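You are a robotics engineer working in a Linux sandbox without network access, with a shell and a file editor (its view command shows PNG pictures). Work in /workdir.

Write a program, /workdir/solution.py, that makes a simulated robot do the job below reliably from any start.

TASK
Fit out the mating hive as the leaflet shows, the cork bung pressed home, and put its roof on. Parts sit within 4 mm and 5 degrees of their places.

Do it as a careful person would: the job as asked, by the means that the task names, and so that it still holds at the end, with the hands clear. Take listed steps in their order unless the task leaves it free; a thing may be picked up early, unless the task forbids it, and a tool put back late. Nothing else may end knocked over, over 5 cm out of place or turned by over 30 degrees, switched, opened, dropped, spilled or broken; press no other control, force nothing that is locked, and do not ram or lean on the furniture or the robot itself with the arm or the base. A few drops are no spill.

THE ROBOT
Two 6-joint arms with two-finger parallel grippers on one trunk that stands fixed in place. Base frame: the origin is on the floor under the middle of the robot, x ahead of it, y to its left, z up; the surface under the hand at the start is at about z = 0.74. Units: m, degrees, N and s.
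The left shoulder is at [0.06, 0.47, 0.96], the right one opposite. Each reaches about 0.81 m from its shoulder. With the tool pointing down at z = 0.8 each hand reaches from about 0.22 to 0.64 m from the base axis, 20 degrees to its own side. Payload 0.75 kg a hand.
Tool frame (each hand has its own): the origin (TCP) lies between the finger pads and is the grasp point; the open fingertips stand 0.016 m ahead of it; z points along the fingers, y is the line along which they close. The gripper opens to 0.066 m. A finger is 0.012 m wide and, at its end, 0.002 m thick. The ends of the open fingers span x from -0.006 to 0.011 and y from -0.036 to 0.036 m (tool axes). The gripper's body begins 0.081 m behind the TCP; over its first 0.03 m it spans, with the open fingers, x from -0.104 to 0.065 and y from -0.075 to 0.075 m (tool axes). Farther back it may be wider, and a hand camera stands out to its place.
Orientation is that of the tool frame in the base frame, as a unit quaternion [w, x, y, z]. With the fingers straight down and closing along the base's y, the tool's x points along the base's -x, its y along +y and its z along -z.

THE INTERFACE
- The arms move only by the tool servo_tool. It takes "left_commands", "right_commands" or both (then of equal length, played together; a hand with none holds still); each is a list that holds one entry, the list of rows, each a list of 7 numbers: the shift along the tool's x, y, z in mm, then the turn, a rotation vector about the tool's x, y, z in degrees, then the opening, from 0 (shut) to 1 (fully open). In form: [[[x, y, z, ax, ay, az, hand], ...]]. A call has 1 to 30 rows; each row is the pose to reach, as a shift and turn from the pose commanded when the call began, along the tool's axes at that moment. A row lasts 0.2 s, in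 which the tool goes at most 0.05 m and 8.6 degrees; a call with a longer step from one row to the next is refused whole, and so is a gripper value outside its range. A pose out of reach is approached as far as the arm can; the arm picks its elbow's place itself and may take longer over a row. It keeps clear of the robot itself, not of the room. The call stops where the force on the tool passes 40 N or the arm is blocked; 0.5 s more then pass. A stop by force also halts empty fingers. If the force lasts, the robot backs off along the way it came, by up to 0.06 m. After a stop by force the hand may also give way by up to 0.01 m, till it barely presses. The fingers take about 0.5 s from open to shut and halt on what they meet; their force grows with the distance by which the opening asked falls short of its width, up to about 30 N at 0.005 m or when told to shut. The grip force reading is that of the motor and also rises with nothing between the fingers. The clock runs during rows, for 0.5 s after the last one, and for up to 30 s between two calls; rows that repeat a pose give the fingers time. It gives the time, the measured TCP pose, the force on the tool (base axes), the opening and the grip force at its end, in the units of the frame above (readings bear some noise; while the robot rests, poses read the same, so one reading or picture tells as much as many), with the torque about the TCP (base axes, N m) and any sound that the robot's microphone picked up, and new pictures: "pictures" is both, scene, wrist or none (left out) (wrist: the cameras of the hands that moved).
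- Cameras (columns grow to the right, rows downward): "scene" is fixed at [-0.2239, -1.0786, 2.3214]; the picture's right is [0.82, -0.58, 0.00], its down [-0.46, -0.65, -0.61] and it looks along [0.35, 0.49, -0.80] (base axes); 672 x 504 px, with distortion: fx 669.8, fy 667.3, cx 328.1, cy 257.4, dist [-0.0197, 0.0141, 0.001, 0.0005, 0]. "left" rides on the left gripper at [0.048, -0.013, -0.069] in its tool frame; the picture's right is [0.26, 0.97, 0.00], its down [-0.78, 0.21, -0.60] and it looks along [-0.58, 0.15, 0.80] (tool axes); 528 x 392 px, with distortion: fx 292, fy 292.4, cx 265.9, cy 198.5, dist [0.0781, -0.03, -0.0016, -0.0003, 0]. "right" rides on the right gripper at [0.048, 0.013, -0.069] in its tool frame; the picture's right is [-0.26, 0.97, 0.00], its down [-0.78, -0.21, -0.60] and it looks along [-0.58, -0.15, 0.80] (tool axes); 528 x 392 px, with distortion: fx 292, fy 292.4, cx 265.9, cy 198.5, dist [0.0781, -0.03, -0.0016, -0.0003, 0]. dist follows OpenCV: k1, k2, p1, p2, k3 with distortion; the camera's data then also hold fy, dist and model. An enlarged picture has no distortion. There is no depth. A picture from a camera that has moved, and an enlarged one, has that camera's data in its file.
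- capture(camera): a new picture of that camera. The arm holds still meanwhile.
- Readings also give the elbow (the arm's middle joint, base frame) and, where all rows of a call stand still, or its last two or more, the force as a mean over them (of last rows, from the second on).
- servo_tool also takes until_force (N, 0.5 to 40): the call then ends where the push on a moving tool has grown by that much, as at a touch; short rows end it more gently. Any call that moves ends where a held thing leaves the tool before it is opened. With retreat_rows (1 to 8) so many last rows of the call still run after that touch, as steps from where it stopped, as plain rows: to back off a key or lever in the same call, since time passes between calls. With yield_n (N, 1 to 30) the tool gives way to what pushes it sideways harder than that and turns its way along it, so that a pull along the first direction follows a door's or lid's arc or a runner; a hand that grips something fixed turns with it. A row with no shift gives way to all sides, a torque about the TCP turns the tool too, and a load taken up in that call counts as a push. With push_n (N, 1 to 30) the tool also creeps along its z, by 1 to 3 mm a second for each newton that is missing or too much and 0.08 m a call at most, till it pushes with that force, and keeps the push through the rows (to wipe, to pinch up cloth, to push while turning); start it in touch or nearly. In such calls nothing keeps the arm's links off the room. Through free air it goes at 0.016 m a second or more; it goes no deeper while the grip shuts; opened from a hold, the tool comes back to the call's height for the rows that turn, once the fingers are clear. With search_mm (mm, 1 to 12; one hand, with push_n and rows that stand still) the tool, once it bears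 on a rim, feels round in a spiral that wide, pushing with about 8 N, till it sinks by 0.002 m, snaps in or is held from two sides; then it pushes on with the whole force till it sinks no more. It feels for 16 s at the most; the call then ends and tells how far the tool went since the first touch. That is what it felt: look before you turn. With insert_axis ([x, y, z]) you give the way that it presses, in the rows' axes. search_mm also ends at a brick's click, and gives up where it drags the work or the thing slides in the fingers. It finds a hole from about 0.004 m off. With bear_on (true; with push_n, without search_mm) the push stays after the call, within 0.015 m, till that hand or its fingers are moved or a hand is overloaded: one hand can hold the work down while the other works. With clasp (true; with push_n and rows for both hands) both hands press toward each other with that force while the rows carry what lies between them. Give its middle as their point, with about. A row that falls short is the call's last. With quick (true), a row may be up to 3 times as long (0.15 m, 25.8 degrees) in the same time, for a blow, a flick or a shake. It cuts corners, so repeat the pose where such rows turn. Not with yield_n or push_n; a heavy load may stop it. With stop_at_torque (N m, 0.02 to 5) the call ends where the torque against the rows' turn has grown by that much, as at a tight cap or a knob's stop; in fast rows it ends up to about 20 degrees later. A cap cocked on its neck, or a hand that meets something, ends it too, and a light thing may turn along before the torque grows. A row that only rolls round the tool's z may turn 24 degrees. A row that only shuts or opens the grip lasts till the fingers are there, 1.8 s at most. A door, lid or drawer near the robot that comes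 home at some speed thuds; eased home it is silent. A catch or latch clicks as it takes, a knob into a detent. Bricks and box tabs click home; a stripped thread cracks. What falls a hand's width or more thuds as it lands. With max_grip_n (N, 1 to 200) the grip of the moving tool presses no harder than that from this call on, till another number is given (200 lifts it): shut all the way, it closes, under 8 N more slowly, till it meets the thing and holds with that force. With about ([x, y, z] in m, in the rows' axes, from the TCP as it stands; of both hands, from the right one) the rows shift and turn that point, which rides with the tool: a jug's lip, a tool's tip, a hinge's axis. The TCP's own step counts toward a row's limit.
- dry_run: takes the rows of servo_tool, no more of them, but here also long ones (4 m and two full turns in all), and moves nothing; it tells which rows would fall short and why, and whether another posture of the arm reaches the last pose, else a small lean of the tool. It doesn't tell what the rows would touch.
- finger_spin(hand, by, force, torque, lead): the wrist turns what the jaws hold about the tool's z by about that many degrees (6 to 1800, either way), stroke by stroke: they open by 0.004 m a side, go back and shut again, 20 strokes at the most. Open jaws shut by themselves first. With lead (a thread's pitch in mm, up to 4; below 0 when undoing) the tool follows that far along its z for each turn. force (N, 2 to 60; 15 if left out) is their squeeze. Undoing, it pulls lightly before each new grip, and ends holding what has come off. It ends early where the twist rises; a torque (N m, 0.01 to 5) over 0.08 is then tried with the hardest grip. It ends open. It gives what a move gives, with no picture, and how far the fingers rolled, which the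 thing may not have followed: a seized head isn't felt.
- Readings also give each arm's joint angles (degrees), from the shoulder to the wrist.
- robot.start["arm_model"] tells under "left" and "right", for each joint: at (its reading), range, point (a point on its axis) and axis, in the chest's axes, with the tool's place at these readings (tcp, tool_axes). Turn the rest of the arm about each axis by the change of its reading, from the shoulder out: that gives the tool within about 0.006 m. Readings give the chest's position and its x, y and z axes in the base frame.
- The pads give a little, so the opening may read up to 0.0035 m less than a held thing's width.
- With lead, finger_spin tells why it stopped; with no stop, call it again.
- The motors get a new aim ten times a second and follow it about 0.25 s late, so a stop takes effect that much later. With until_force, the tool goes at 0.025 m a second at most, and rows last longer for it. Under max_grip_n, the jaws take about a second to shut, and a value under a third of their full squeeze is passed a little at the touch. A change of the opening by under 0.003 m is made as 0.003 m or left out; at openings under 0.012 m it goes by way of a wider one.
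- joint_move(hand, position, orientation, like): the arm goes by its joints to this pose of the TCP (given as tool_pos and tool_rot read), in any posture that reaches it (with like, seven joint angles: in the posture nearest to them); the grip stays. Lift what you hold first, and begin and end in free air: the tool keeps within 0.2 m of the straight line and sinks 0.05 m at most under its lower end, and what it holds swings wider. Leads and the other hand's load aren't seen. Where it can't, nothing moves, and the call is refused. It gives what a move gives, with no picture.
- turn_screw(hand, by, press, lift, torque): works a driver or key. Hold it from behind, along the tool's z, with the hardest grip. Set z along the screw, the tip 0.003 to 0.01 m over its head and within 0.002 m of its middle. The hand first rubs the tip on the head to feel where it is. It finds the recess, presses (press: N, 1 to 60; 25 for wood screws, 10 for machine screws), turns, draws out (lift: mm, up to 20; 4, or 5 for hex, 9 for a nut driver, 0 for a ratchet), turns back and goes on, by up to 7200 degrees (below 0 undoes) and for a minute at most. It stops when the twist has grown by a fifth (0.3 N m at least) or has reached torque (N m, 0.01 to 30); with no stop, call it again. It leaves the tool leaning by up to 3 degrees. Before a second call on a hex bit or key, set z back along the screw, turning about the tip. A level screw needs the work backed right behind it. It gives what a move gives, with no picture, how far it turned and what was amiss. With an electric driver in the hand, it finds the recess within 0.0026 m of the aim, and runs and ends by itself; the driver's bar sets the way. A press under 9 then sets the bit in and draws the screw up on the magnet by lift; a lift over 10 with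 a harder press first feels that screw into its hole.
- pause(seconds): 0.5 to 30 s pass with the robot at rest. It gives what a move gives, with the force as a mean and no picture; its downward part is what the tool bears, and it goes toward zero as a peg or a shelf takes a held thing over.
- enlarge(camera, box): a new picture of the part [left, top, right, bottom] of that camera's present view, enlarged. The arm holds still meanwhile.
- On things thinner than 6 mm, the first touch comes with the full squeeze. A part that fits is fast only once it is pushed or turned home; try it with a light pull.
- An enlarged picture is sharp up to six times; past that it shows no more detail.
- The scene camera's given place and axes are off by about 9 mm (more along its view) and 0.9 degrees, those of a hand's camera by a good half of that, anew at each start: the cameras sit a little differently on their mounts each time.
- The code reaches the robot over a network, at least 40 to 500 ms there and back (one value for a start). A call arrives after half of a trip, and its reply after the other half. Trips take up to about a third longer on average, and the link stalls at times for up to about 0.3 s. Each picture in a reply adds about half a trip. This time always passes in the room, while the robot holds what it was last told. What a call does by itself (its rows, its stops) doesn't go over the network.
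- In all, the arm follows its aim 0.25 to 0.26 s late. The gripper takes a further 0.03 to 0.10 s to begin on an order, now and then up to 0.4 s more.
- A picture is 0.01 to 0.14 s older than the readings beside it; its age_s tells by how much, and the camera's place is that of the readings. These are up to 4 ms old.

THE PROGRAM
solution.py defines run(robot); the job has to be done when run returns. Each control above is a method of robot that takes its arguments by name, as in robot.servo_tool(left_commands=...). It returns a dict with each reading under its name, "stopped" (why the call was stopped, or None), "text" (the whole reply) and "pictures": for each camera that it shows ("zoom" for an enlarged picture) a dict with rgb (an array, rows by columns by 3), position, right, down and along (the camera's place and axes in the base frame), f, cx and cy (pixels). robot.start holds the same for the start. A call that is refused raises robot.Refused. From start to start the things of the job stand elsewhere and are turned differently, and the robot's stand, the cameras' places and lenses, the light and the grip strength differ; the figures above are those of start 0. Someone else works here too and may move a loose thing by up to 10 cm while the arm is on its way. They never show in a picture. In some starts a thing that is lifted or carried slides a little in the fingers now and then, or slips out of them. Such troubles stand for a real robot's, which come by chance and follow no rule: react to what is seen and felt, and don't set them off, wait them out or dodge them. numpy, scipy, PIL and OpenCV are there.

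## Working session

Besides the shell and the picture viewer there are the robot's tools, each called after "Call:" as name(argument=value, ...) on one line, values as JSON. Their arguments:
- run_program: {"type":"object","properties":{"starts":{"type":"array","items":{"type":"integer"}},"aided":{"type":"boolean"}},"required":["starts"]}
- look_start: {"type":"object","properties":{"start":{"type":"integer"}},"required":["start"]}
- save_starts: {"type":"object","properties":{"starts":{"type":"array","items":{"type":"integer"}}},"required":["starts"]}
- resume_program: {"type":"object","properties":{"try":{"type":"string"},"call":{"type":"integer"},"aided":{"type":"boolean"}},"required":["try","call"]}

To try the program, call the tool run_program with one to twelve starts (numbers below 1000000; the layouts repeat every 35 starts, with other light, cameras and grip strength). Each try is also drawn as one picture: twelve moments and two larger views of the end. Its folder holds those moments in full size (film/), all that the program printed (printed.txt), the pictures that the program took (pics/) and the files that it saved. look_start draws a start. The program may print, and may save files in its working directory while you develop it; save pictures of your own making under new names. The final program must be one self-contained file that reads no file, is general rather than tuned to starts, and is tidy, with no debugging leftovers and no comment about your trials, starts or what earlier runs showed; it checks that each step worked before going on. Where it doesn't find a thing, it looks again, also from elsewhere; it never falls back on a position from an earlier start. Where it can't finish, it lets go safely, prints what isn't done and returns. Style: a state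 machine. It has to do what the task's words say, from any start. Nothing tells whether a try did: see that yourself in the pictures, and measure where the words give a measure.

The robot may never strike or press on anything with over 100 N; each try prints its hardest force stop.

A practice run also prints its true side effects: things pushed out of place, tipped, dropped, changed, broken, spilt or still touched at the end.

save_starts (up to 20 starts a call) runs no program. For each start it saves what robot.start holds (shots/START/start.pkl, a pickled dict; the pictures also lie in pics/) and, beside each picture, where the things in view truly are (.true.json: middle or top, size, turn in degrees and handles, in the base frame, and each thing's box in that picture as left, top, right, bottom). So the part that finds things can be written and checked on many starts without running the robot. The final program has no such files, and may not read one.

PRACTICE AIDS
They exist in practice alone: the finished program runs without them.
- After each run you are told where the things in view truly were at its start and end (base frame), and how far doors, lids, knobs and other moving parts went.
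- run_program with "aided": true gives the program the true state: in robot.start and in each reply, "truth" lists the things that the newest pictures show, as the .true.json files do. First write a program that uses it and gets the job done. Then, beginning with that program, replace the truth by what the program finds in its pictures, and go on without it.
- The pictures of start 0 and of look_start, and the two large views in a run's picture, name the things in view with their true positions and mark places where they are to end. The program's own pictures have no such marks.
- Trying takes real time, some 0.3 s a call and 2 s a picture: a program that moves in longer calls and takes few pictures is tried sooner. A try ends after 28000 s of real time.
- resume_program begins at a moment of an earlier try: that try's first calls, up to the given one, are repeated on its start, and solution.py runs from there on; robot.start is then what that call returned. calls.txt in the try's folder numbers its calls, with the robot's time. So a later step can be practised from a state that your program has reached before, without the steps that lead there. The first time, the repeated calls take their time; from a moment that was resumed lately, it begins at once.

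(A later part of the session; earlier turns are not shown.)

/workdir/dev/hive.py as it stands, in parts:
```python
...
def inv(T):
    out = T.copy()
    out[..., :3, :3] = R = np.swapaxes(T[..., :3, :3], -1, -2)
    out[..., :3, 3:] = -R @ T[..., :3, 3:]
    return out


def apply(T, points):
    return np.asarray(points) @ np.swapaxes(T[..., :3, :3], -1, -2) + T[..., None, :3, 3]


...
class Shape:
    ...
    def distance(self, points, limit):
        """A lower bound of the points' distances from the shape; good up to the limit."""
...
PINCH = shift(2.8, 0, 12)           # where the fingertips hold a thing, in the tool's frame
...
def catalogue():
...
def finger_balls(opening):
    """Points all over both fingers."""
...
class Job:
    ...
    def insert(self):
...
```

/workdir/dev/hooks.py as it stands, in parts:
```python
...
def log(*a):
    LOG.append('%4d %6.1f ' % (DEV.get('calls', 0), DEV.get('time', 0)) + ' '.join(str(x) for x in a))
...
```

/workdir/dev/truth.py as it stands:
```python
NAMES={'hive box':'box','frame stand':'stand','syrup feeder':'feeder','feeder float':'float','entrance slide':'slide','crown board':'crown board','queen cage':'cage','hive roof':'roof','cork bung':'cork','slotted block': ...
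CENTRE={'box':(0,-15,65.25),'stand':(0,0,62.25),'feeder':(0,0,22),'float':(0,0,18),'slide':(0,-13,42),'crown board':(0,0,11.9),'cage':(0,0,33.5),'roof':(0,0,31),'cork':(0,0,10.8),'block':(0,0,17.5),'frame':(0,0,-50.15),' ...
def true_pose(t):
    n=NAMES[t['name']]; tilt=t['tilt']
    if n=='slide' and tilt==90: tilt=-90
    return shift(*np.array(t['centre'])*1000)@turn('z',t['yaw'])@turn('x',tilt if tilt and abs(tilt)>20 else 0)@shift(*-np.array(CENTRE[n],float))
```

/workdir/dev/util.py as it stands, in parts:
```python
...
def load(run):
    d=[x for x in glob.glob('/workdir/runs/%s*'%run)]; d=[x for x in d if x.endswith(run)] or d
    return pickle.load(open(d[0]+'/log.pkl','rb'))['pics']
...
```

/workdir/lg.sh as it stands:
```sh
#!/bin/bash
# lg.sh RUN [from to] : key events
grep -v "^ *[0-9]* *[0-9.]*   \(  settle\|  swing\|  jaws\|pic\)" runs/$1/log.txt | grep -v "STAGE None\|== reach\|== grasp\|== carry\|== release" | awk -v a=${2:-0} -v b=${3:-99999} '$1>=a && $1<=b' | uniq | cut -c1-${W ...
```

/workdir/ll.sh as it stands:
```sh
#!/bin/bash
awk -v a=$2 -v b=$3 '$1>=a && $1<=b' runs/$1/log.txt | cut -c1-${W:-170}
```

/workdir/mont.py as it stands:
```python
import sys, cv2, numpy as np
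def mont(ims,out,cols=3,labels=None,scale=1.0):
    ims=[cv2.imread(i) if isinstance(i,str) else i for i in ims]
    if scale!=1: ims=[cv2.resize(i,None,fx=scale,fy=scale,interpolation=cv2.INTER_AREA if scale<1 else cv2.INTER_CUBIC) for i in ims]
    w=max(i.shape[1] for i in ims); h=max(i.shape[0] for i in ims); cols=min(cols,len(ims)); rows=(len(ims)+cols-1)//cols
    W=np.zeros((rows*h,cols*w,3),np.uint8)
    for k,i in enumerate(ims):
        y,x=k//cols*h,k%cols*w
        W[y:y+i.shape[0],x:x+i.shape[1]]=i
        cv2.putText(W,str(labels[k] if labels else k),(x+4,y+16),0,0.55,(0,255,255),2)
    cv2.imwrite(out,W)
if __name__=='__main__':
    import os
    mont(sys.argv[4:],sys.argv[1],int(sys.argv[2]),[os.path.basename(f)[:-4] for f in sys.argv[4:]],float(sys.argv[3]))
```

View /workdir/pics/a.png

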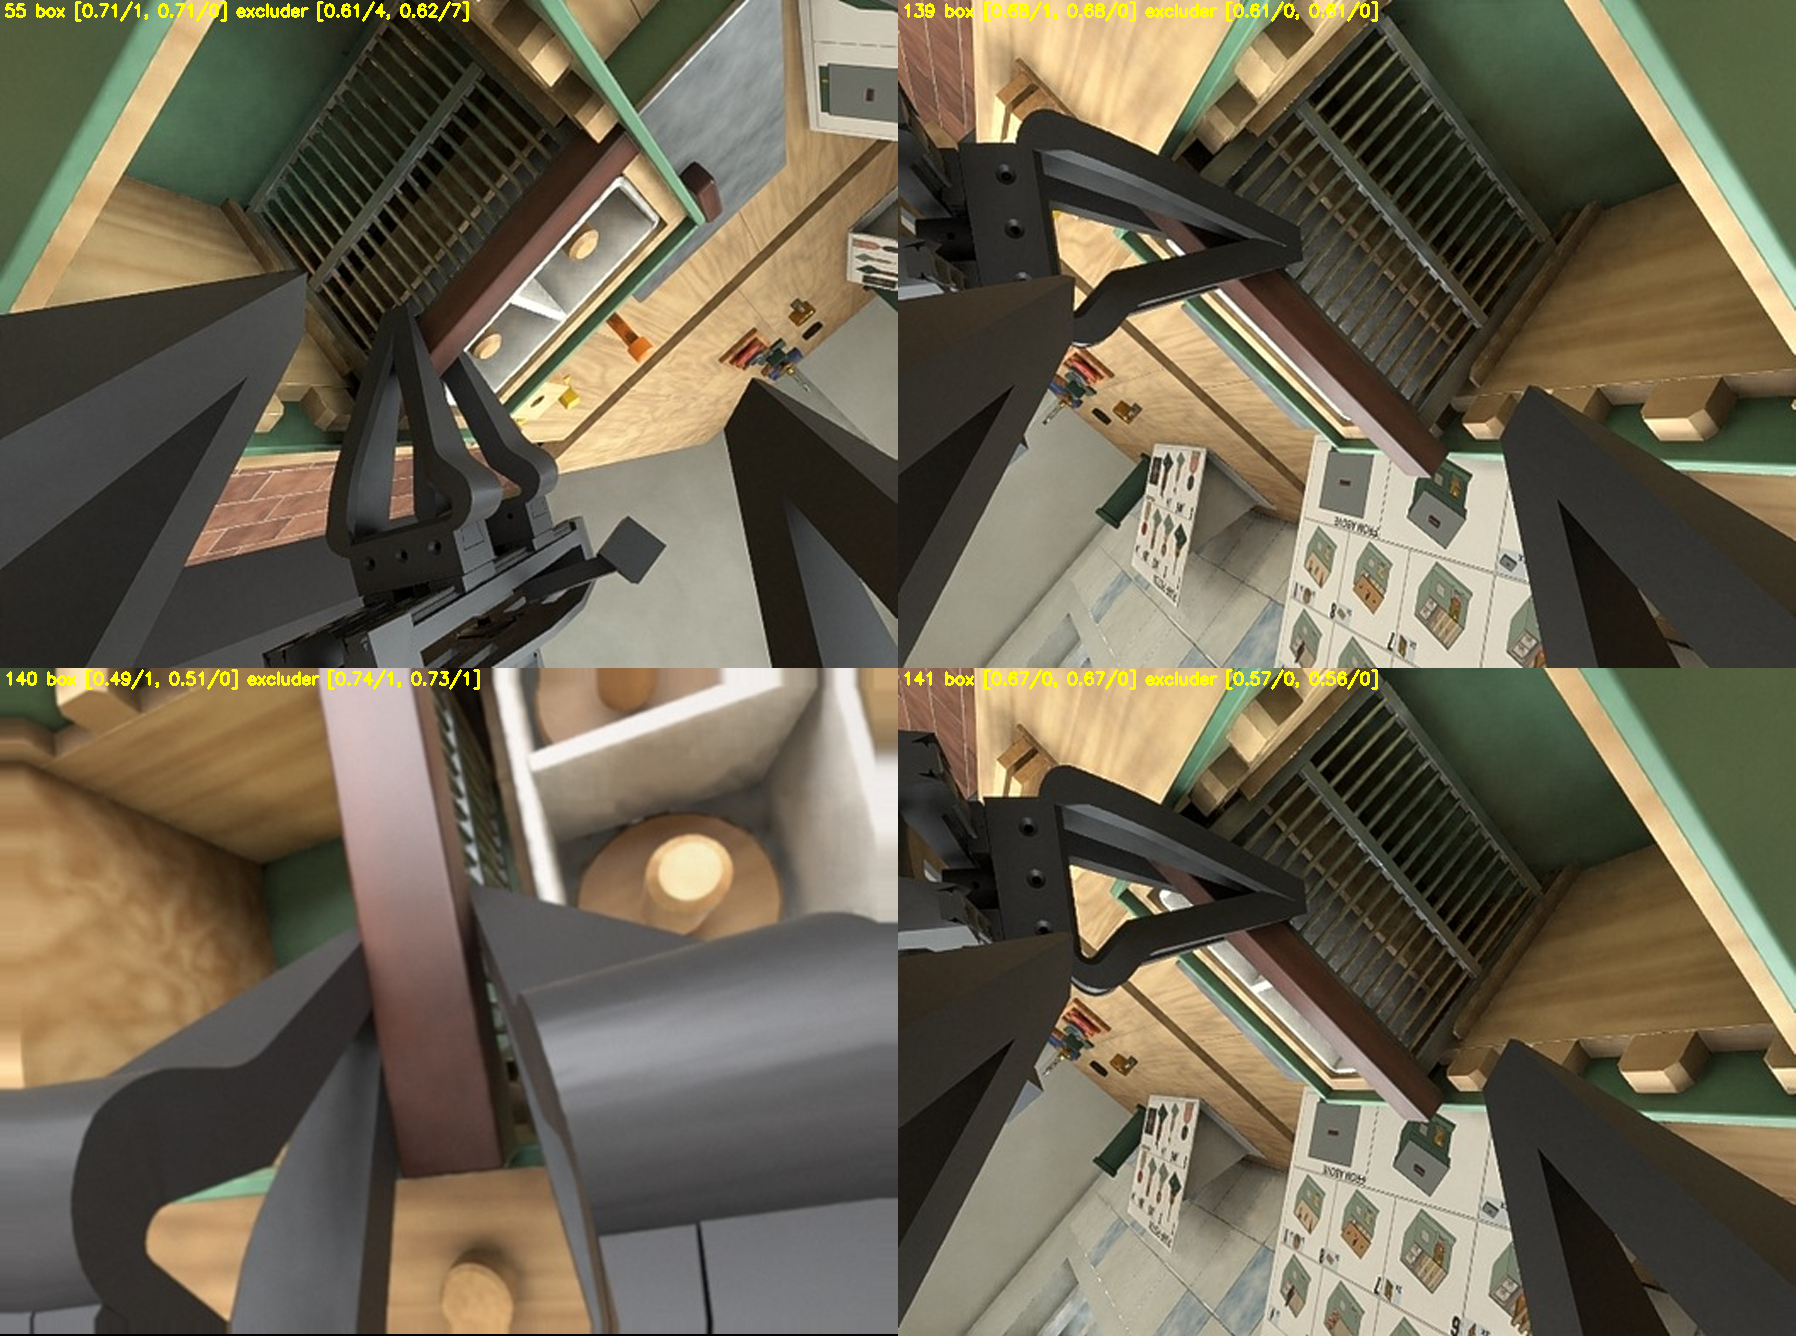

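```bash
cd /workdir && cat > /tmp/q.py <<'EOF'
import sys,re; sys.path.insert(0,'/workdir/dev')
from util import *
P=load('013_start43'); K=catalogue()
calls=[int(l.split()[0]) for l in open('/workdir/runs/013_start43/log.txt') if 'lower' in l and 'False' in l][1:]
for p in P:
    if p['call']-2 in calls:
        f=p['fits'][-1]; O=dict(f['others']); B=O['box']; tool=f['arms'][1][2]; pts=apply(tool,finger_balls(15))
        T=inv(B)@tool; E=inv(B)@f['C']@f['after']; d=K['feeder'].shape.distance(apply(inv(O['feeder']),pts),30); k=d.argmin()
        print(p['call'],'pinch',(T@PINCH)[:3,3].round(1),'lean %.0f'%np.degrees(np.arccos(-T[2,2])),'thing',E[:3,3].round(1),'feeder gap %.1f at'%d[k],finger_balls(15)[k].round(0),'box gap %.1f'%K['box'].shape.distance(apply(inv(B),pts),30).min(),'feeder x %.1f'%(inv(B)@O['feeder'])[0,3], 'exc-palm', apply(inv(tool)@B@E,[(0,-64,0),(0,64,0)]).round(0).tolist())
EOF
python3 /tmp/q.py; ./lg.sh 013_start3 | grep -A12 "insert excl\|insert frame" | grep "lower\|REL\|insert\|PLAN" | head -50
```

```text
207 pinch [ 24.8 -26.1 119.6] lean 26 thing [ 22.2   1.1 127.7] feeder gap 2.9 at [-7. 14.  3.] box gap 8.2 feeder x 68.6 exc-palm [[88.0, -2.0, 44.0], [-27.0, -3.0, -12.0]]
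218 pinch [ 24.6 -26.2 119.8] lean 26 thing [ 22.4   1.  128.2] feeder gap 2.9 at [-7. 14.  3.] box gap 8.1 feeder x 68.6 exc-palm [[88.0, -2.0, 45.0], [-27.0, -3.0, -12.0]]
233 pinch [ 24.4 -26.4 119.4] lean 27 thing [ 22.2   1.2 128.4] feeder gap 2.9 at [-7. 14.  3.] box gap 7.6 feeder x 68.6 exc-palm [[89.0, -1.0, 45.0], [-26.0, -3.0, -12.0]]
243 pinch [ 25.  -26.5 120.1] lean 28 thing [ 22.6   1.  129.6] feeder gap 2.5 at [-7. 14.  3.] box gap 7.6 feeder x 68.6 exc-palm [[88.0, -1.0, 46.0], [-25.0, -4.0, -13.0]]
255 pinch [ 24.8 -26.5 120.3] lean 29 thing [ 22.3   1.1 129.7] feeder gap 2.6 at [-7. 14.  3.] box gap 7.6 feeder x 68.6 exc-palm [[88.0, -1.0, 47.0], [-25.0, -4.0, -14.0]]
265 pinch [ 26.8 -26.6 125. ] lean 29 thing [ 24.    0.9 134.9] feeder gap 4.0 at [-6. 12.  7.] box gap 9.5 feeder x 68.6 exc-palm [[88.0, -2.0, 47.0], [-24.0, -4.0, -14.0]]
277 pinch [ 24.9 -26.3 120.9] lean 30 thing [ 22.4   1.1 130.5] feeder gap 2.6 at [-7. 14.  3.] box gap 7.5 feeder x 68.6 exc-palm [[87.0, -1.0, 48.0], [-25.0, -4.0, -14.0]]
315 pinch [ 26.4 -26.  126.8] lean 30 thing [ 23.3   0.9 135. ] feeder gap 5.1 at [-5. 11. 10.] box gap 10.0 feeder x 68.6 exc-palm [[86.0, -2.0, 50.0], [-25.0, -5.0, -13.0]]
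326 pinch [ 24.4 -25.6 121.6] lean 31 thing [ 21.8   1.2 130.9] feeder gap 3.1 at [-7. 14.  3.] box gap 7.7 feeder x 68.6 exc-palm [[86.0, -2.0, 50.0], [-25.0, -4.0, -14.0]]
336 pinch [ 24.2 -25.4 121.5] lean 31 thing [ 21.9   1.6 131.1] feeder gap 3.2 at [-7. 14.  3.] box gap 7.9 feeder x 68.6 exc-palm [[86.0, -1.0, 51.0], [-24.0, -4.0, -15.0]]
344 pinch [ 24.5 -25.3 122.5] lean 32 thing [ 21.9   1.6 132.3] feeder gap 3.3 at [-7. 14.  3.] box gap 7.9 feeder x 68.6 exc-palm [[85.0, -1.0, 52.0], [-24.0, -4.0, -15.0]]
353 pinch [ 24.5 -25.4 122.9] lean 33 thing [ 21.7   1.1 132.7] feeder gap 3.3 at [-7. 14.  3.] box gap 7.8 feeder x 68.6 exc-palm [[85.0, -2.0, 52.0], [-24.0, -4.0, -16.0]]
364 pinch [ 24.5 -25.2 123.1] lean 34 thing [ 21.9   1.3 132.9] feeder gap 3.4 at [-7. 14.  3.] box gap 7.7 feeder x 68.6 exc-palm [[84.0, -2.0, 53.0], [-23.0, -5.0, -16.0]]
373 pinch [ 24.4 -25.1 123.8] lean 35 thing [ 21.8   1.3 134.1] feeder gap 3.6 at [-7. 14.  3.] box gap 7.7 feeder x 68.6 exc-palm [[83.0, -2.0, 54.0], [-23.0, -5.0, -17.0]]
405 pinch [ 24.7 -25.4 125.2] lean 37 thing [ 22.1   0.9 135.2] feeder gap 4.1 at [-7. 14.  3.] box gap 7.4 feeder x 68.6 exc-palm [[81.0, -3.0, 58.0], [-22.0, -4.0, -19.0]]
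416 pinch [ 25.4 -24.3 126.8] lean 40 thing [ 23.    1.2 137.6] feeder gap 4.5 at [-7. 14.  3.] box gap 7.4 feeder x 68.6 exc-palm [[79.0, -2.0, 60.0], [-21.0, -5.0, -20.0]]
424 pinch [ 25.8 -24.6 127.8] lean 40 thing [ 23.4   1.3 138.8] feeder gap 4.8 at [-6. 12.  7.] box gap 7.8 feeder x 68.6 exc-palm [[79.0, -2.0, 61.0], [-20.0, -5.0, -20.0]]
435 pinch [ 26.7 -25.3 128.5] lean 41 thing [ 24.4   0.6 139.4] feeder gap 4.6 at [-6. 12.  7.] box gap 8.2 feeder x 68.6 exc-palm [[78.0, -2.0, 62.0], [-20.0, -5.0, -21.0]]
442 pinch [ 25.9 -25.3 128.4] lean 41 thing [ 23.3   0.5 139.7] feeder gap 5.0 at [-6. 12.  7.] box gap 8.2 feeder x 68.6 exc-palm [[78.0, -2.0, 62.0], [-19.0, -5.0, -21.0]]
451 pinch [ 26.1 -24.5 128.7] lean 42 thing [ 23.6   1.4 139.6] feeder gap 5.1 at [-6. 12.  7.] box gap 8.0 feeder x 68.6 exc-palm [[77.0, -2.0, 64.0], [-18.0, -5.0, -22.0]]
458 pinch [ 25.8 -24.5 130.3] lean 44 thing [ 23.3   0.7 142. ] feeder gap 6.3 at [-6. 12.  7.] box gap 8.3 feeder x 68.6 exc-palm [[76.0, -2.0, 65.0], [-18.0, -5.0, -22.0]]
 225  464.3 == insert excluder 
 258  514.7   lower 103.0 True at [  0.8   0.7 101.8  -0.1  -0.2   0.2] 
 259  516.1   lower 99.5 True at [ 0.1  0.4 94.8  0.4  0.1 -0. ] 
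 276  541.1   lower 86.5 True at [-0.2 -0.7 88.9 -0.1 -0.2  0.1] 
 279  548.1   lower 24.5 True at [-0.6 -0.7 24.  -0.   0.1 -0.2] 
 289  563.5   lower 11.5 True at [-0.8 -0.2 13.1 -0.2 -0.1 -0.2] 
 290  565.5   lower -1.5 True at [-0.5 -0.2 -0.1 -0.2 -0.  -0.2] 
 296  572.5 RELEASED excluder off [ 1.  -0.3  0.2  0.3  0.4 -0.3] 
 296  572.5 PLAN frame 2.6 L45>box 
 310  615.0 == insert frame 
 326  638.2   lower 100.5 True at [  0.4  -0.1 102.8   0.2  -0.2   0.1] 
 329  645.6   lower 24.5 True at [-0.3  0.9 23.7  0.1  0.1  0.1] 
 338  659.0   lower 11.5 False at [-1.   1.9 16.   0.6  0.1  0.2] 
 353  681.4   lower 11.5 True at [-1.1 -0.8  9.5 -0.1  0.1  0.1] 
 354  683.3   lower -1.5 True at [-0.6 -0.1  1.1  0.2 -0.2 -0.1] 
 360  690.9 RELEASED frame off [-0.9 -0.   0.4  0.  -0.1 -0.2] 
 360  690.9 PLAN frame 1.6 L24>box 
 373  727.8 == insert frame 
 383  743.0   lower 100.5 True at [ -0.   -0.4 102.5  -0.1   0.2   0.1] 
 386  750.1   lower 24.5 True at [ 1.  -0.  25.5 -0.1 -0.3  0. ] 
 391  757.3   lower 11.5 True at [-0.5  0.9 10.8  0.2 -0.1 -0. ] 
 392  759.3   lower -1.5 True at [ 0.3  0.7 -0.1  0.3  0.1  0. ] 
 398  767.4 RELEASED frame off [0.8 0.7 0.1 0.2 0.4 0.3] 
 398  767.4 PLAN frame 3.7 L12>box 
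 412  800.7 == insert frame 
 418  810.5   lower 100.5 False at [  0.6   0.4 104.1   0.4  -0.3  -0.1] 
 430  828.5   lower 100.5 True at [  0.3  -0.6 101.1  -0.   -0.   -0.1] 
 433  835.4   lower 24.5 True at [-0.7  0.3 26.5  0.2 -0.1 -0.1] 
 448  857.2   lower 11.5 True at [-0.5 -0.9 11.9  0.   0.1 -0.1] 
 449  859.1   lower -1.5 True at [ 0.1 -0.6 -0.1  0.   0.1 -0.1] 
 455  866.5 RELEASED frame off [-0.3  2.8  7.2  0.   6.2 -0.1] 
 455  866.5 PLAN frame 7.1 L24>box (4.0s)
 470  908.2 == insert frame 
 484  929.4   lower 100.5 True at [ -1.3   0.5 100.8   0.1   0.1   0.1] 
 487  936.3   lower 24.5 True at [-1.6  0.7 24.8 -0.   0.1  0.4] 
 495  948.1   lower 11.5 True at [ 0.5  0.1 12.6 -0.  -0.1  0.2] 
 496  950.0   lower -1.5 True at [ 0.2  0.5  2.9  0.2 -0.2  0.1] 
 502  958.1 RELEASED frame off [ 0.9  0.9 -0.1  0.   1.2 -0.1] 
 502  958.1 PLAN slide 3.6 R24>box 
 516  985.0 PLAN slide inf NONE (2.6s)
 516  985.0 PLAN slide 7.9 R25>air L90>(330,3) (3.5s)
```

```bash
cd /workdir && for r in 013_start3 013_start7 013_start10 013_start43 013_start53 011_start8; do echo $r; grep -h "calibrate" runs/$r/log.txt | cut -c12-; awk '/jaws (left|right) 0 ->/{s=$4} /in hand/{gsub(/[\[\]]/," "); printf "%s:%s ", substr(s,1,1), $6}' runs/$r/log.txt; echo; done; ./lg.sh 013_start3 502 | head -30; ./lg.sh 013_start7 | grep -v "lower.*True\|PLAN" | head -70
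```

```text
013_start3
 calibrate left True 0.75/3 [-2.7  1.6  2.8 -0.1 -0.2 -0.5] 
 calibrate right True 0.75/3 [-0.8  4.9 -1.4  0.1 -0.1 -0.1] 
r:-0. r:-0. r:-0. r:0. l:0. l:0.5 r:0.2 l:0.1 l:0.1 l:0.1 l:-0.5 r:0. r:0.1 l:0.1 
013_start7
 calibrate left True 0.81/7 [ -0.2  -5.  -12.2  -0.2  -0.1  -0.2] 
 calibrate right True 0.84/9 [ 4.  -4.2 15.5  0.1 -0.1  0.1] 
r:-0.1 r:-0. r:-0.1 r:-0. r:-0.1 r:-0. r:-0. r:0. r:-0.1 l:0. r:0.1 r:-0.1 
013_start10
 calibrate left True 0.76/2 [-1.5  1.   3.9  0.1 -0.2  0.3] 
 calibrate right True 0.83/2 [-1.1  1.4  6.4  0.1 -0.   0.2] 
r:-0.1 r:-0.1 r:-0.1 r:-0. l:2.9 l:0.6 l:0.5 l:1.3 l:0.6 r:1.6 
013_start43
 calibrate left True 0.78/2 [ 0.1 -4.3  3.4  0.1  0.1 -0.1] 
 calibrate right True 0.71/3 [ 0.5  1.   9.7 -0.   0.2 -0.2] 
r:-3. r:-2.1 r:-2.4 l:-0. l:-0.1 r:-2.9 r:-3.3 l:0.3 
013_start53
 calibrate left True 0.84/1 [-1.5 -0.4  4.1  0.   0.1 -0.2] 
 calibrate right True 0.78/2 [-2.5  1.8  2.2 -0.  -0.3  0.2] 
r:-0.1 r:-0. r:0.2 r:-0.1 l:-0.4 r:0. 
011_start8
 calibrate left True 0.81/3 [-3.6  3.3  3.8  0.  -0.2  0. ] 
 calibrate right True 0.78/2 [ 4.1  0.6 -4.1  0.  -0.   0.1] 
r:-0.2 r:-0. r:-0.1 l:0.3 r:-0.2 l:0.3 r:0.2 l:0.1 l:0. l:0.3 l:0.3 l:-0. l:-0.1 l:-0. l:0.4 l:-0.1 l:0. l:0.1 l:0.3 l:-0.1 l:-0.1 r:0.1 l:-0.2 l:0.1 r:-0.1 
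 502  958.1 RELEASED frame off [ 0.9  0.9 -0.1  0.   1.2 -0.1] 
 502  958.1 PLAN slide 3.6 R24>box 
 516  985.0   in hand [-2.6  0.  11.  -2.1  0.6  1.8] 
 516  985.0 PLAN slide inf NONE (2.6s)
 516  985.0 == give_up slide no way to move the slide 
 516  985.0 PLAN slide 7.9 R25>air L90>(330,3) (3.5s)
 520 1008.1   in hand [-2.4  0.1 10.7 -2.   0.7  1.5] 
 530 1028.3   in hand [ 2.9  0.1 -0.7 -0.3  0.6 -0.2] 
 532 1043.3 == insert slide 
 535 1048.4   lower -1.5 True at [-0.   0.8  0.3  0.1 -0.1 -0.1] 
 540 1056.1 RELEASED slide off [-0.5  0.   0.3 -0.3 -0.3  0.1] 
 540 1056.1 == finish slide 
   1    0.0 calibrate left True 0.81/7 [ -0.2  -5.  -12.2  -0.2  -0.1  -0.2] 
   2    0.0 calibrate right True 0.84/9 [ 4.  -4.2 15.5  0.1 -0.1  0.1] 
   7   10.3 unknown []
  15   10.3 STAGE (array([ 460., -280.]), ['float']) (22.9s)
  25   56.5   in hand [-0.6 -0.1  0.7  0.  -0.2  0.1] 
  27   68.7 == insert feeder 
  71  124.9 RELEASED feeder off [ 1.7 -0.5  0.   0.  -1.6 -0.1] 
  71  124.9 STAGE (array([ 420., -320.]), ['float']) (28.9s)
  84  175.3   in hand [ 0.8 -0.  -0.  -0.  -0.1  0. ] 
  87  187.3 == insert float 
 112  219.1 RELEASED float off [ 1.1  1.5 -0.1 -0.4  0.   0.1] 
 112  219.1 STAGE (array([ 420., -320.]), []) (24.7s)
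 121  262.1 == drag box 
 127  273.7 RELEASED box off [-0.3 -0.7  0.1 -0.   0.1  0.2] 
 136  313.0   in hand [ 1.  -0.1  0.   0.1 -0.4  0. ] 
 139  324.4 == insert float 
 159  351.0 RELEASED float off [-2.1 -0.2 -1.   0.6 -0.4  0.1] 
 172  394.9   in hand [ 0.2 -0.   0.4  0.1  0.  -0. ] 
 175  410.1 == insert excluder 
 211  457.5 RELEASED excluder off [-0.7 -0.2  0.   0.1  0.3  0.1] 
 221  500.7   in hand [ 0.1 -0.1 -0.8 -0.4  0.2 -0.1] 
 224  518.5 == insert frame 
 244  546.3 RELEASED frame off [ 0.9 -0.8  0.4  0.  -0.6  0.2] 
 258  598.1   in hand [-0.3 -0.   0.9  0.  -0.4  0.1] 
 260  610.1 == insert frame 
 303  665.4 RELEASED frame off [ 0.1  1.   0.3 -0.  -0.2  0.1] 
 314  709.7   in hand [ 0.3 -0.  -0.5 -0.3 -0.3  0.1] 
 316  722.2 == insert frame 
 340  755.0 RELEASED frame off [-0.7  0.5  0.4  0.   0.4  0.3] 
 353  804.9   in hand [ 0.1  0.  -1.1 -0.3 -0.2  0.4] 
 354  811.3 == insert slide 
 369  829.6 RELEASED slide off [-0.4 -0.9  0.2  1.6 -0.3 -0. ] 
 380  850.3   in hand [-1.1 -0.1 -0.3  0.2  1.   0.1] 
 383  861.4 == insert slide 
 404  891.4 RELEASED slide off [ 0.6 -1.3  0.1  0.9  0.1  0. ] 
 415  941.6   in hand [ 0.3  0.  -0.5 -0.1  0.3  0. ] 
 416  946.9 == insert crown board 
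 424  958.2 RELEASED crown board off [ 0.5 -0.9 -0.1 -0.2  0.4  0.1] 
 435  981.4   in hand [-0.8  0.1 -0.8  0.2  0.6 -0.1] 
 437  993.5 == insert crown board 
 449 1007.6 RELEASED crown board off [ 0.4 -0.6 -0.  -0.  -0.   0.1] 
 461 1039.5   in hand [-0.6 -0.1  0.8 -0.  -0.2  0. ] 
 464 1057.7 == insert cork 
 469 1064.7   lower -1.0 False at [ 0.7  1.   4.  -0.3 -0.5  0.1] 
 469 1064.7 == press cork 
 470 1068.4 TEXT heard: snap
 470 1068.4   push 12 at [ 1.   0.7  0.4 -0.2 -0.7  0.2] force [-1.9, -2.2, 14.3]time_s: 1068.4|left_tool_pos: [0.401, -0.0962, 0.9691]|left_tool_rot: [0.286, 0.659, 0.67
 473 1074.4   push 20 at [ 2.9  0.4 -2.9 -0.7 -0.9 -0. ] force [-3.2, -2.8, 27.6]time_s: 1074.4|left_tool_pos: [0.401, -0.0967, 0.9687]|left_tool_rot: [0.286, 0.659, 0.67
 476 1080.1   push 30 at [ 2.5  0.6  0.4 -0.7 -0.9  0.1] force [-3.7, -3.7, 38.4]time_s: 1080.1|left_tool_pos: [0.401, -0.0969, 0.9678]|left_tool_rot: [0.286, 0.659, 0.67
 484 1088.9 RELEASED cork off [ 0.3 -0.1  0.4  0.1  0.1  0. ] 
 484 1088.9 == give_up cage no way to move the cage 
 484 1088.9 == finish cage 
```

```bash
cd /workdir && ./lg.sh 013_start10 | grep -v "lower.*True\|PLAN.*box" | head -70; ./lg.sh 013_start53 | grep -v "lower.*True\|PLAN" | tail -42
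```

```text
   1    0.0 calibrate left True 0.76/2 [-1.5  1.   3.9  0.1 -0.2  0.3] 
   2    0.0 calibrate right True 0.83/2 [-1.1  1.4  6.4  0.1 -0.   0.2] 
   7    9.7 unknown []
  14    9.7 PLAN feeder inf NONE 
  14    9.7 STAGE (array([420., -60.]), ['cork']) (14.7s)
  14    9.7 PLAN feeder inf NONE 
  14    9.7 PLAN cork 0.0 R0>(430,-560) 
  27   48.7   in hand [ 0.5 -0.1 -0.1 -0.  -0.2  0. ] 
  28   54.8 == insert cork 
  38   67.4 RELEASED cork off [ 0.   0.2  0.   0.  -0.  -0. ] 
  38   67.4 PLAN feeder inf NONE 
  38   67.4 STAGE (array([420., -60.]), []) (12.0s)
  46   94.6 == drag box 
  52  105.1 RELEASED box off [-0.1  0.5  0.1 -0.   0.1 -0.1] 
  65  124.9   in hand [-1.  -0.1 -0.6 -0.1  0.   0.1] 
  68  143.8 == insert feeder 
  98  178.4 RELEASED feeder off [-0.1 -1.4 -0.1  0.2  0.1  0. ] 
  98  178.4 PLAN float 0.6 R24>feeder 
 109  197.5   in hand [-0.4 -0.1 -1.6  0.3  0.1 -0.2] 
 112  215.6 == insert float 
 136  243.0 RELEASED float off [ 0.7  0.8  0.5  0.   0.  -0. ] 
 136  243.0 PLAN float 0.2 R12>feeder 
 148  262.7   in hand [ 0.3 -0.  -0.4 -0.1 -0.1 -0. ] 
 150  271.9 == insert float 
 165  290.0 RELEASED float off [-1.7 -1.1  0.6  0.1  0.  -0. ] 
 181  317.3   in hand [-4.5  2.9  2.9  1.  -0.4  0.5] 
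 186  342.2 == insert excluder 
 218  380.1 RELEASED excluder off [-0.1  0.9  0.5  0.1  0.1 -0.2] 
 229  405.4   in hand [ 1.3  0.6 -0.7 -0.9  2.2  0.9] 
 232  421.9 == insert frame 
 271  468.3 RELEASED frame off [ 0.2 -0.3  0.8  0.   0.3  0.1] 
 282  489.6   in hand [ 1.1  0.5 -3.4 -0.4  1.7 -0.1] 
 284  496.4 == insert frame 
 306  524.5   lower 11.5 False at [-1.3  1.  17.9  0.7  0.4 -0.2] 
 315  534.8   lower 11.5 False at [-0.5  0.7 16.7  0.7  0.4  0.2] 
 323  543.2   lower 11.5 False at [-0.4  0.4 16.3  0.3  0.2  0.1] 
 331  551.4   lower 11.5 False at [-1.   0.5 17.1  0.3  0.  -0. ] 
 341  562.9   lower 11.5 False at [-0.7  1.2 17.   0.3  0.3 -0.6] 
 350  572.7   lower 11.5 False at [-0.6 -0.  16.6  0.4  0.1 -0.1] 
 362  585.8   lower 11.5 False at [-1.2  1.1 15.7  0.4  0.3 -0.1] 
 364  585.8 == recover frame Stuck('the frame does not go in')
 369  604.7 == insert frame 
 403  645.2 RELEASED frame off [-0.5  0.4  0.4  0.2 -0.5 -0.4] 
 414  664.0   in hand [-6.8  1.3  0.9 -0.9  4.5 -1.4] 
 416  671.0 == insert frame 
 453  716.2   lower 11.5 False at [ 0.3 -0.3 14.6  0.1 -0.2  0.1] 
 462  726.7   lower 11.5 False at [-0.2  0.4 15.   0.5  0.1  0.4] 
 475  742.0   lower -1.5 False at [-0.7  1.   5.4  0.6 -0.   0.2] 
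 490  758.7   lower 11.5 False at [-2.7  0.9 17.   0.4  0.4  0.1] 
 497  766.4   lower 11.5 False at [-2.1  2.  16.9  0.2  0.4  0.3] 
 506  776.2   lower 11.5 False at [-0.8 -0.2 16.3  0.3 -0.   0.1] 
 515  785.6   lower 11.5 False at [-0.8  1.9 16.1  0.5 -0.1 -0.2] 
 517  785.6 == recover frame Stuck('the frame does not go in')
 521  803.9 == insert frame 
 552  841.2 RELEASED frame off [ 0.6  0.7 -0.1  0.2 -0.5 -0.3] 
 563  866.8   in hand [ 0.5  0.6 -2.5 -0.5  0.9 -0.3] 
 566  884.8 == insert frame 
 595  919.2 RELEASED frame off [-0.3  5.2 10.9  1.2  0.3 -1.1] 
 606  945.2   in hand [ -0.9   1.6  -0.7 -10.5   0.8   0.4] 
 608  954.2 == insert frame 
 651 1004.5 RELEASED frame off [-0.8 -0.5  0.3 -0.3  0.6  0.2] 
 662 1031.0 STOPPED servo_tool stopped in row 1 (right hand): the force on the tool passed its limit at 40 N (the readings are from after the stop); the commanded pose is
 662 1031.0 == recover slide Stopped('stopped in row 1 (right hand): the force on the tool passed its limit at 40 N (the readings are from after the stop); the commanded 
 665 1041.6 PLAN slide inf NONE (2.1s)
 665 1041.6 == give_up slide no way to move the slide 
 665 1041.6 == finish slide 
  29   54.1   in hand [-1.6 -0.1  1.  -0.1 -0.2 -0.1] 
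  31   67.3 == insert feeder 
  51   90.5 RELEASED feeder off [-0.2  0.3  0.1  0.1  0.2  0.1] 
  51   90.5 STAGE (array([ 480., -380.]), []) (24.8s)
  57  125.3 == drag box 
  63  135.0 RELEASED box off [ 0.1  1.2  0.   0.   0.1 -0.1] 
  76  155.5   in hand [ 1.4 -0.   0.4  0.1  0.4  0. ] 
  78  162.1 == insert float 
  93  180.1 RELEASED float off [-0.5  1.3  0.3 -0.1  0.5 -0.1] 
 106  207.2   in hand [ 2.2  0.2  0.5 -0.2  1.9 -0. ] 
 108  220.4 == insert float 
 126  241.0 RELEASED float off [ 0.8  2.7 -0.6 -0.6  0.6 -0.2] 
 139  267.8   in hand [ 0.9 -0.1  0.9  0.1 -0.2 -0.1] 
 142  280.3 == insert excluder 
 173  316.7 RELEASED excluder off [ 0.4 -0.3 -0.3  0.1  1.3 -0. ] 
 184  345.9   in hand [-0.3 -0.4 -1.7 -0.5  1.2 -0.4] 
 186  354.8 == insert frame 
 215  390.1 RELEASED frame off [-0.5 -0.4  0.1 -0.1  0.1  0.1] 
 229  418.1   in hand [-1.1  0.  -1.4 -0.2 -0.  -0. ] 
 231  429.6 == insert frame 
 255  460.1 RELEASED frame off [ 0.7  0.4  0.1 -0.1  0.9  0.2] 
 257  478.0 == recover frame Lost(frame)
 259  483.7 == seek frame 
 265  494.4 look_down [425.3  27.8 440.    0.    0. ] missing [frame] 
 267  497.5 look_down [425.3  27.8 340.   25.    0. ] missing [frame] 
 269  502.7 look_down [ 520 -620  440    0    0] missing [frame] 
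 271  507.4 look_down [520 400 440   0   0] missing [frame] 
 273  510.9 look_down [520 130 440   0   0] missing [frame] 
 275  514.3 look_down [ 520 -370  440    0    0] missing [frame] 
 277  518.6 look_down [ 520 -120  440    0    0] missing [frame] 
 279  524.4 look_down [ 400. -620.  340.   25.    0.] missing [frame] 
 282  535.6 look_down [400. 400. 340.  25.   0.] missing [frame] 
 284  539.2 look_down [400. 130. 340.  25.   0.] missing [frame] 
 286  542.5 look_down [ 400. -370.  340.   25.    0.] missing [frame] 
 288  546.5 look_down [ 400. -120.  340.   25.    0.] missing [frame] 
 291  556.3 look_down [ 620.  -620.   380.   -25.     0.1] missing [frame] 
 295  569.0 look_down [620.  400.  380.  -25.    0.1] missing [frame] 
 297  572.6 look_down [620.  130.  380.  -25.    0.1] missing [frame] 
 299  576.2 look_down [ 620.  -370.   380.   -25.     0.1] missing [frame] 
 302  587.6 look_down [ 620.  -120.   380.   -25.     0.1] missing [frame] 
 302  587.6 == give_up frame not found: frame 
 302  587.6 == finish frame 
```

```bash
cd /workdir && ./ll.sh 013_start53 254 264;  ./ll.sh 013_start10 165 182 | grep -v settle; ./ll.sh 013_start10 284 316| grep -v settle; ./ll.sh 013_start10 586 596| grep -v settle
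```

```text
 254  460.1   pic 67 right box True 0.65/2 0.65/0 len 1148 moved [-0.1 -0.8 -0.2 -0.1  0.   0. ] vs truth [1.5 0.2 0.3] tilt 0/0
 254  460.1   pic 67 right frame True 0.87/1 0.87/0 len 297 moved [ 0.6 -0.3  0.4  0.   0.8  0.3] vs truth [ 1.7  0.4 -0.2] tilt 0/1
 255  460.1   pic 68 left box True 0.75/0 0.75/0 len 1156 moved [-0.1  0.   0.   0.  -0.  -0. ] vs truth [1.5 0.2 0.3] tilt 0/0
 255  460.1   pic 68 left frame True 0.82/1 0.83/1 len 367 moved [ 0.1  0.7 -0.4 -0.1  0.1 -0. ] vs truth [ 1.8 -0.3 -0.5] tilt 0/1
 255  460.1 RELEASED frame off [ 0.7  0.4  0.1 -0.1  0.9  0.2] 
 255  460.1 PLAN frame 8.2 L24>stand R35>box (5.9s)
 255  460.1 STAGE None (7.4s)
 255  460.1 PLAN frame 8.2 L24>stand R35>box (5.9s)
 255  460.1 == reach frame 
 256  478.0     swing left off [ 0.1 -0.1  0.  -0.2 -0.3 -0.2] 
 257  478.0   pic 69 left stand True 0.55/0 0.55/0 len 1106 moved [ 0.2 -0.2 -0.   0.  -0.1  0. ] vs truth [0.7 2.  0.2] tilt 0/0
 257  478.0   pic 69 left frame False -0.01/4 0.06/7 len 409 moved [0. 0. 0. 0. 0. 0.] vs truth [-18.6 -44.2  -0.8] tilt 0/0
 257  478.0 == recover frame Lost(frame)
 259  483.7 == seek frame 
 260  487.9     swing left off [-0.1 -0.   0.1  0.  -0.2  0. ] 
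 261  487.9   pic 70 left stand True 0.53/1 0.53/0 len 2295 moved [-1.3 -1.  -0.  -0.   0.2  0. ] vs truth [0.6 1.9 0.2] tilt 0/0
 261  487.9   pic 70 left frame False 0.07/2 0.07/2 len 1111 moved [0. 0. 0. 0. 0. 0.] vs truth [-18.7 -44.3  -0.8] tilt 0/0
 262  491.2     swing left off [-0.1 -0.3  0.1 -0.  -0.1 -0.1] 
 263  491.2   pic 71 left stand True 0.58/0 0.58/0 len 3292 moved [ 0.  -0.2  0.  -0.   0.  -0. ] vs truth [0.6 1.9 0.2] tilt 0/0
 264  494.4     swing left off [-0.   0.1 -0.   0.2  0.2  0. ] 
 165  290.0   pic 43 left box True 0.73/2 0.73/0 len 1483 moved [ 0.1 -0.5  0.  -0.1 -0.   0. ] vs truth [ 0.4 -1.4 -0.2] tilt 0/0
 165  290.0   pic 43 left feeder True 0.73/1 0.72/0 len 695 moved [ 0.   0.1  0.  -0.   0.  -0. ] vs truth [ 1.6 -2.  -1.1] tilt 0/0
 165  290.0   pic 43 left float True 0.62/0 0.59/0 len 98 moved [ 0.1  0.  -0.   0.1 -0.   0. ] vs truth [ 0.7 -1.4 -0.4] tilt 0/0
 165  290.0 RELEASED float off [-1.7 -1.1  0.6  0.1  0.  -0. ] 
 165  290.0 PLAN excluder 4.9 L35>box 
 165  290.0 STAGE None 
 165  290.0 PLAN excluder 4.9 L35>box 
 165  290.0 == reach excluder 
 167  300.1     swing left off [ 0.2  0.2 -0.1 -0.3 -0.3  0.1] 
 168  300.1   pic 44 left stand True 0.59/13 0.59/7 len 1072 moved [-5.8  2.6 -1.3  0.   0.5 -0. ] vs truth [3.  1.6 0.2] tilt 0/0
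 168  300.1   pic 44 left excluder True 0.66/2 0.68/0 len 440 moved [ 0.1  0.3 -0.5 -0.1 -0.3  0.2] vs truth [ 2.7  1.1 -0.6] tilt 0/0
 168  300.1 == grasp excluder 
 170  302.3   pic 45 left excluder True 0.69/0 0.70/1 len 403 moved [ 0.2  0.2 -0.1  0.  -0.1  0. ] vs truth [ 2.7  0.9 -0.7] tilt 0/0
 178  312.7     jaws left 0 -> 15.2 force 25.0 
 181  317.3   pic 46 left excluder True 0.56/11 0.68/9 len 497 moved [ 3.1 -2.  -5.  -0.4  1.1  0.1] vs truth [ 2.8  1.3 -2.2] tilt 0/1
 181  317.3   in hand [-4.5  2.9  2.9  1.  -0.4  0.5] 
 181  317.3 PLAN excluder 3.6 L35>box 
 181  317.3 == carry excluder 
 182  323.1     swing right off [ 0.3  0.3  0.2 -0.3 -0.6 -0. ] 
 284  496.4     swing right off [ 0.3 -0.2  0.3 -0.1 -0.4 -0.1] 
 284  496.4 == insert frame 
 286  497.8   pic 73 right box True 0.75/0 0.75/0 len 1571 moved [ 0.2  0.3  0.1  0.  -0.  -0. ] vs truth [ 0.7 -0.4 -0. ] tilt 0/0
 286  497.8   pic 73 right frame True 0.65/6 0.51/6 len 1055 moved [ 1.3 -1.7  1.1 -1.  -0.3 -0.4] vs truth [-0.3  5.   2.5] tilt 1/1
 287  497.8   pic 74 left box True 0.73/3 0.73/1 len 1382 moved [ 1.3  0.1 -0.  -0.  -0.2  0. ] vs truth [ 0.8 -0.5  0. ] tilt 0/0
 287  497.8   pic 74 left frame True 0.57/2 0.59/0 len 561 moved [-0.   0.2  0.3  0.1 -0.   0.1] vs truth [-1.9  4.3  2.7] tilt 1/1
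 290  502.0   pic 75 right box True 0.76/1 0.76/0 len 1494 moved [-0.  -0.1 -0.2 -0.  -0.  -0. ] vs truth [ 0.7 -0.5 -0. ] tilt 0/0
 290  502.0   pic 75 right frame True 0.64/1 0.65/1 len 1069 moved [ 0.  -0.2  0.1 -0.   0.1  0.1] vs truth [-0.3  4.   2.4] tilt 3/0
 291  502.0   pic 76 left box True 0.74/1 0.74/0 len 1324 moved [ 0.2 -0.1 -0.1 -0.  -0.  -0. ] vs truth [ 0.7 -0.5 -0. ] tilt 0/0
 291  502.0   pic 76 left frame True 0.56/0 0.54/5 len 556 moved [ 0.  0.  0.  0. -0.  0.] vs truth [-1.3  3.6  2.9] tilt 3/0
 298  512.5   lower 100.5 True at [-0.7  0.1 97.4  0.1  0.1 -0.1] 
 301  518.5   lower 24.5 True at [-0.2  0.9 23.  -0.3 -0.  -0. ] 
 302  518.5   pic 77 right box True 0.74/0 0.73/0 len 1385 moved [ 0.   0.1  0.1  0.  -0.   0. ] vs truth [ 0.7 -0.5 -0. ] tilt 0/0
 302  518.5   pic 77 right frame True 0.62/6 0.69/0 len 507 moved [ 0.   0.5 -0.9 -0.1  0.  -0. ] vs truth [-0.4  4.7  1. ] tilt 2/0
 303  518.5   pic 78 left box True 0.66/9 0.65/6 len 659 moved [-0.2 -0.8 -0.6 -0.2  0.2 -0.1] vs truth [ 0.7 -0.5 -0. ] tilt 0/0
 303  518.5   pic 78 left frame True 0.62/1 0.62/0 len 555 moved [ 0. -0.  0.  0.  0.  0.] vs truth [-1.8  3.5  2.5] tilt 2/0
 306  524.5   lower 11.5 False at [-1.3  1.  17.9  0.7  0.4 -0.2] 
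 307  524.5   pic 79 right box True 0.74/2 0.75/0 len 1358 moved [ 0.1 -0.1 -0.1 -0.  -0.   0. ] vs truth [-0.3 -0.5 -0. ] tilt 0/0
 307  524.5   pic 79 right frame True 0.67/1 0.72/2 len 461 moved [ 0.3 -0.1 -0.6 -0.7 -0.2 -0. ] vs truth [-0.3  5.   1.2] tilt 3/0
 308  524.5   pic 80 left box True 0.66/6 0.65/1 len 679 moved [ 0.4 -0.6 -0.2 -0.   0.   0. ] vs truth [-0.2 -0.5 -0. ] tilt 0/0
 308  524.5   pic 80 left frame True 0.57/2 0.60/0 len 553 moved [-0.  -0.1  0.   0.2 -0.2  0.1] vs truth [-1.5  4.6  1.9] tilt 3/0
 310  527.6   pic 81 right box True 0.75/1 0.75/0 len 1385 moved [-0.  0.  0.  0. -0.  0.] vs truth [-0.2 -0.5 -0. ] tilt 0/0
 310  527.6   pic 81 right frame True 0.67/1 0.71/1 len 532 moved [-0.1 -0.  -0.   0.1 -0.   0. ] vs truth [-0.7  4.7  0.2] tilt 3/0
 311  527.6   pic 82 left box True 0.68/2 0.67/1 len 695 moved [ 0.1 -0.3 -0.1 -0.  -0.  -0. ] vs truth [-0.2 -0.5 -0.1] tilt 0/0
 311  527.6   pic 82 left frame True 0.62/1 0.62/0 len 566 moved [-0.  -0.   0.   0.1 -0.   0. ] vs truth [-1.8  4.   1.6] tilt 3/0
 315  534.8   lower 11.5 False at [-0.5  0.7 16.7  0.7  0.4  0.2] 
 316  534.8   pic 83 right box True 0.74/3 0.75/0 len 1327 moved [ 0.1 -0.3 -0.2 -0.   0.   0. ] vs truth [-0.2  0.4 -0.1] tilt 0/0
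 316  534.8   pic 83 right frame True 0.67/0 0.71/3 len 466 moved [ 0.  -0.2  0.1 -0.6 -0.  -0.1] vs truth [-0.8  5.2  0.8] tilt 4/1
 588  911.9   lower 11.5 True at [ 0.9 -0.4 11.5  0.  -0.2  0. ] 
 589  913.4   lower -1.5 True at [-1.8 -0.2  2.2  0.1  0.   0.3] 
 589  913.4 == release frame 
 590  914.6     jaws left 21 -> 20.7 force 0.0 
 593  919.2     jaws left 66 -> 65.9 force 0.1 
 594  919.2   pic 171 left box True 0.71/24 0.71/4 len 865 moved [-2.   1.2 -0.5  0.1  0.1  0.2] vs truth [ 1.8 -1.   0.1] tilt 0/0
 594  919.2   pic 171 left frame True 0.79/1 0.90/1 len 836 moved [0.1 1.1 0.2 0.1 0.7 0.2] vs truth [ 1.2 -0.8 -1. ] tilt 0/1
 595  919.2   pic 172 right box True 0.77/12 0.80/0 len 1236 moved [-0.5  0.8  0.3 -0.  -0.1  0.1] vs truth [ 1.7 -0.9  0.1] tilt 0/0
 595  919.2   pic 172 right frame True 0.90/1 0.67/13 len 473 moved [-0.4  4.2 10.8  1.1 -0.3 -1.3] vs truth [ 1.7 -5.7  9.8] tilt 0/1
 595  919.2 RELEASED frame off [-0.3  5.2 10.9  1.2  0.3 -1.1] 
 595  919.2 PLAN frame 1.6 R0>box 
 595  919.2 == reach frame 
 596  927.6     swing left off [ 0.4  0.5  0.  -0.1  0.3  0.3] 
```

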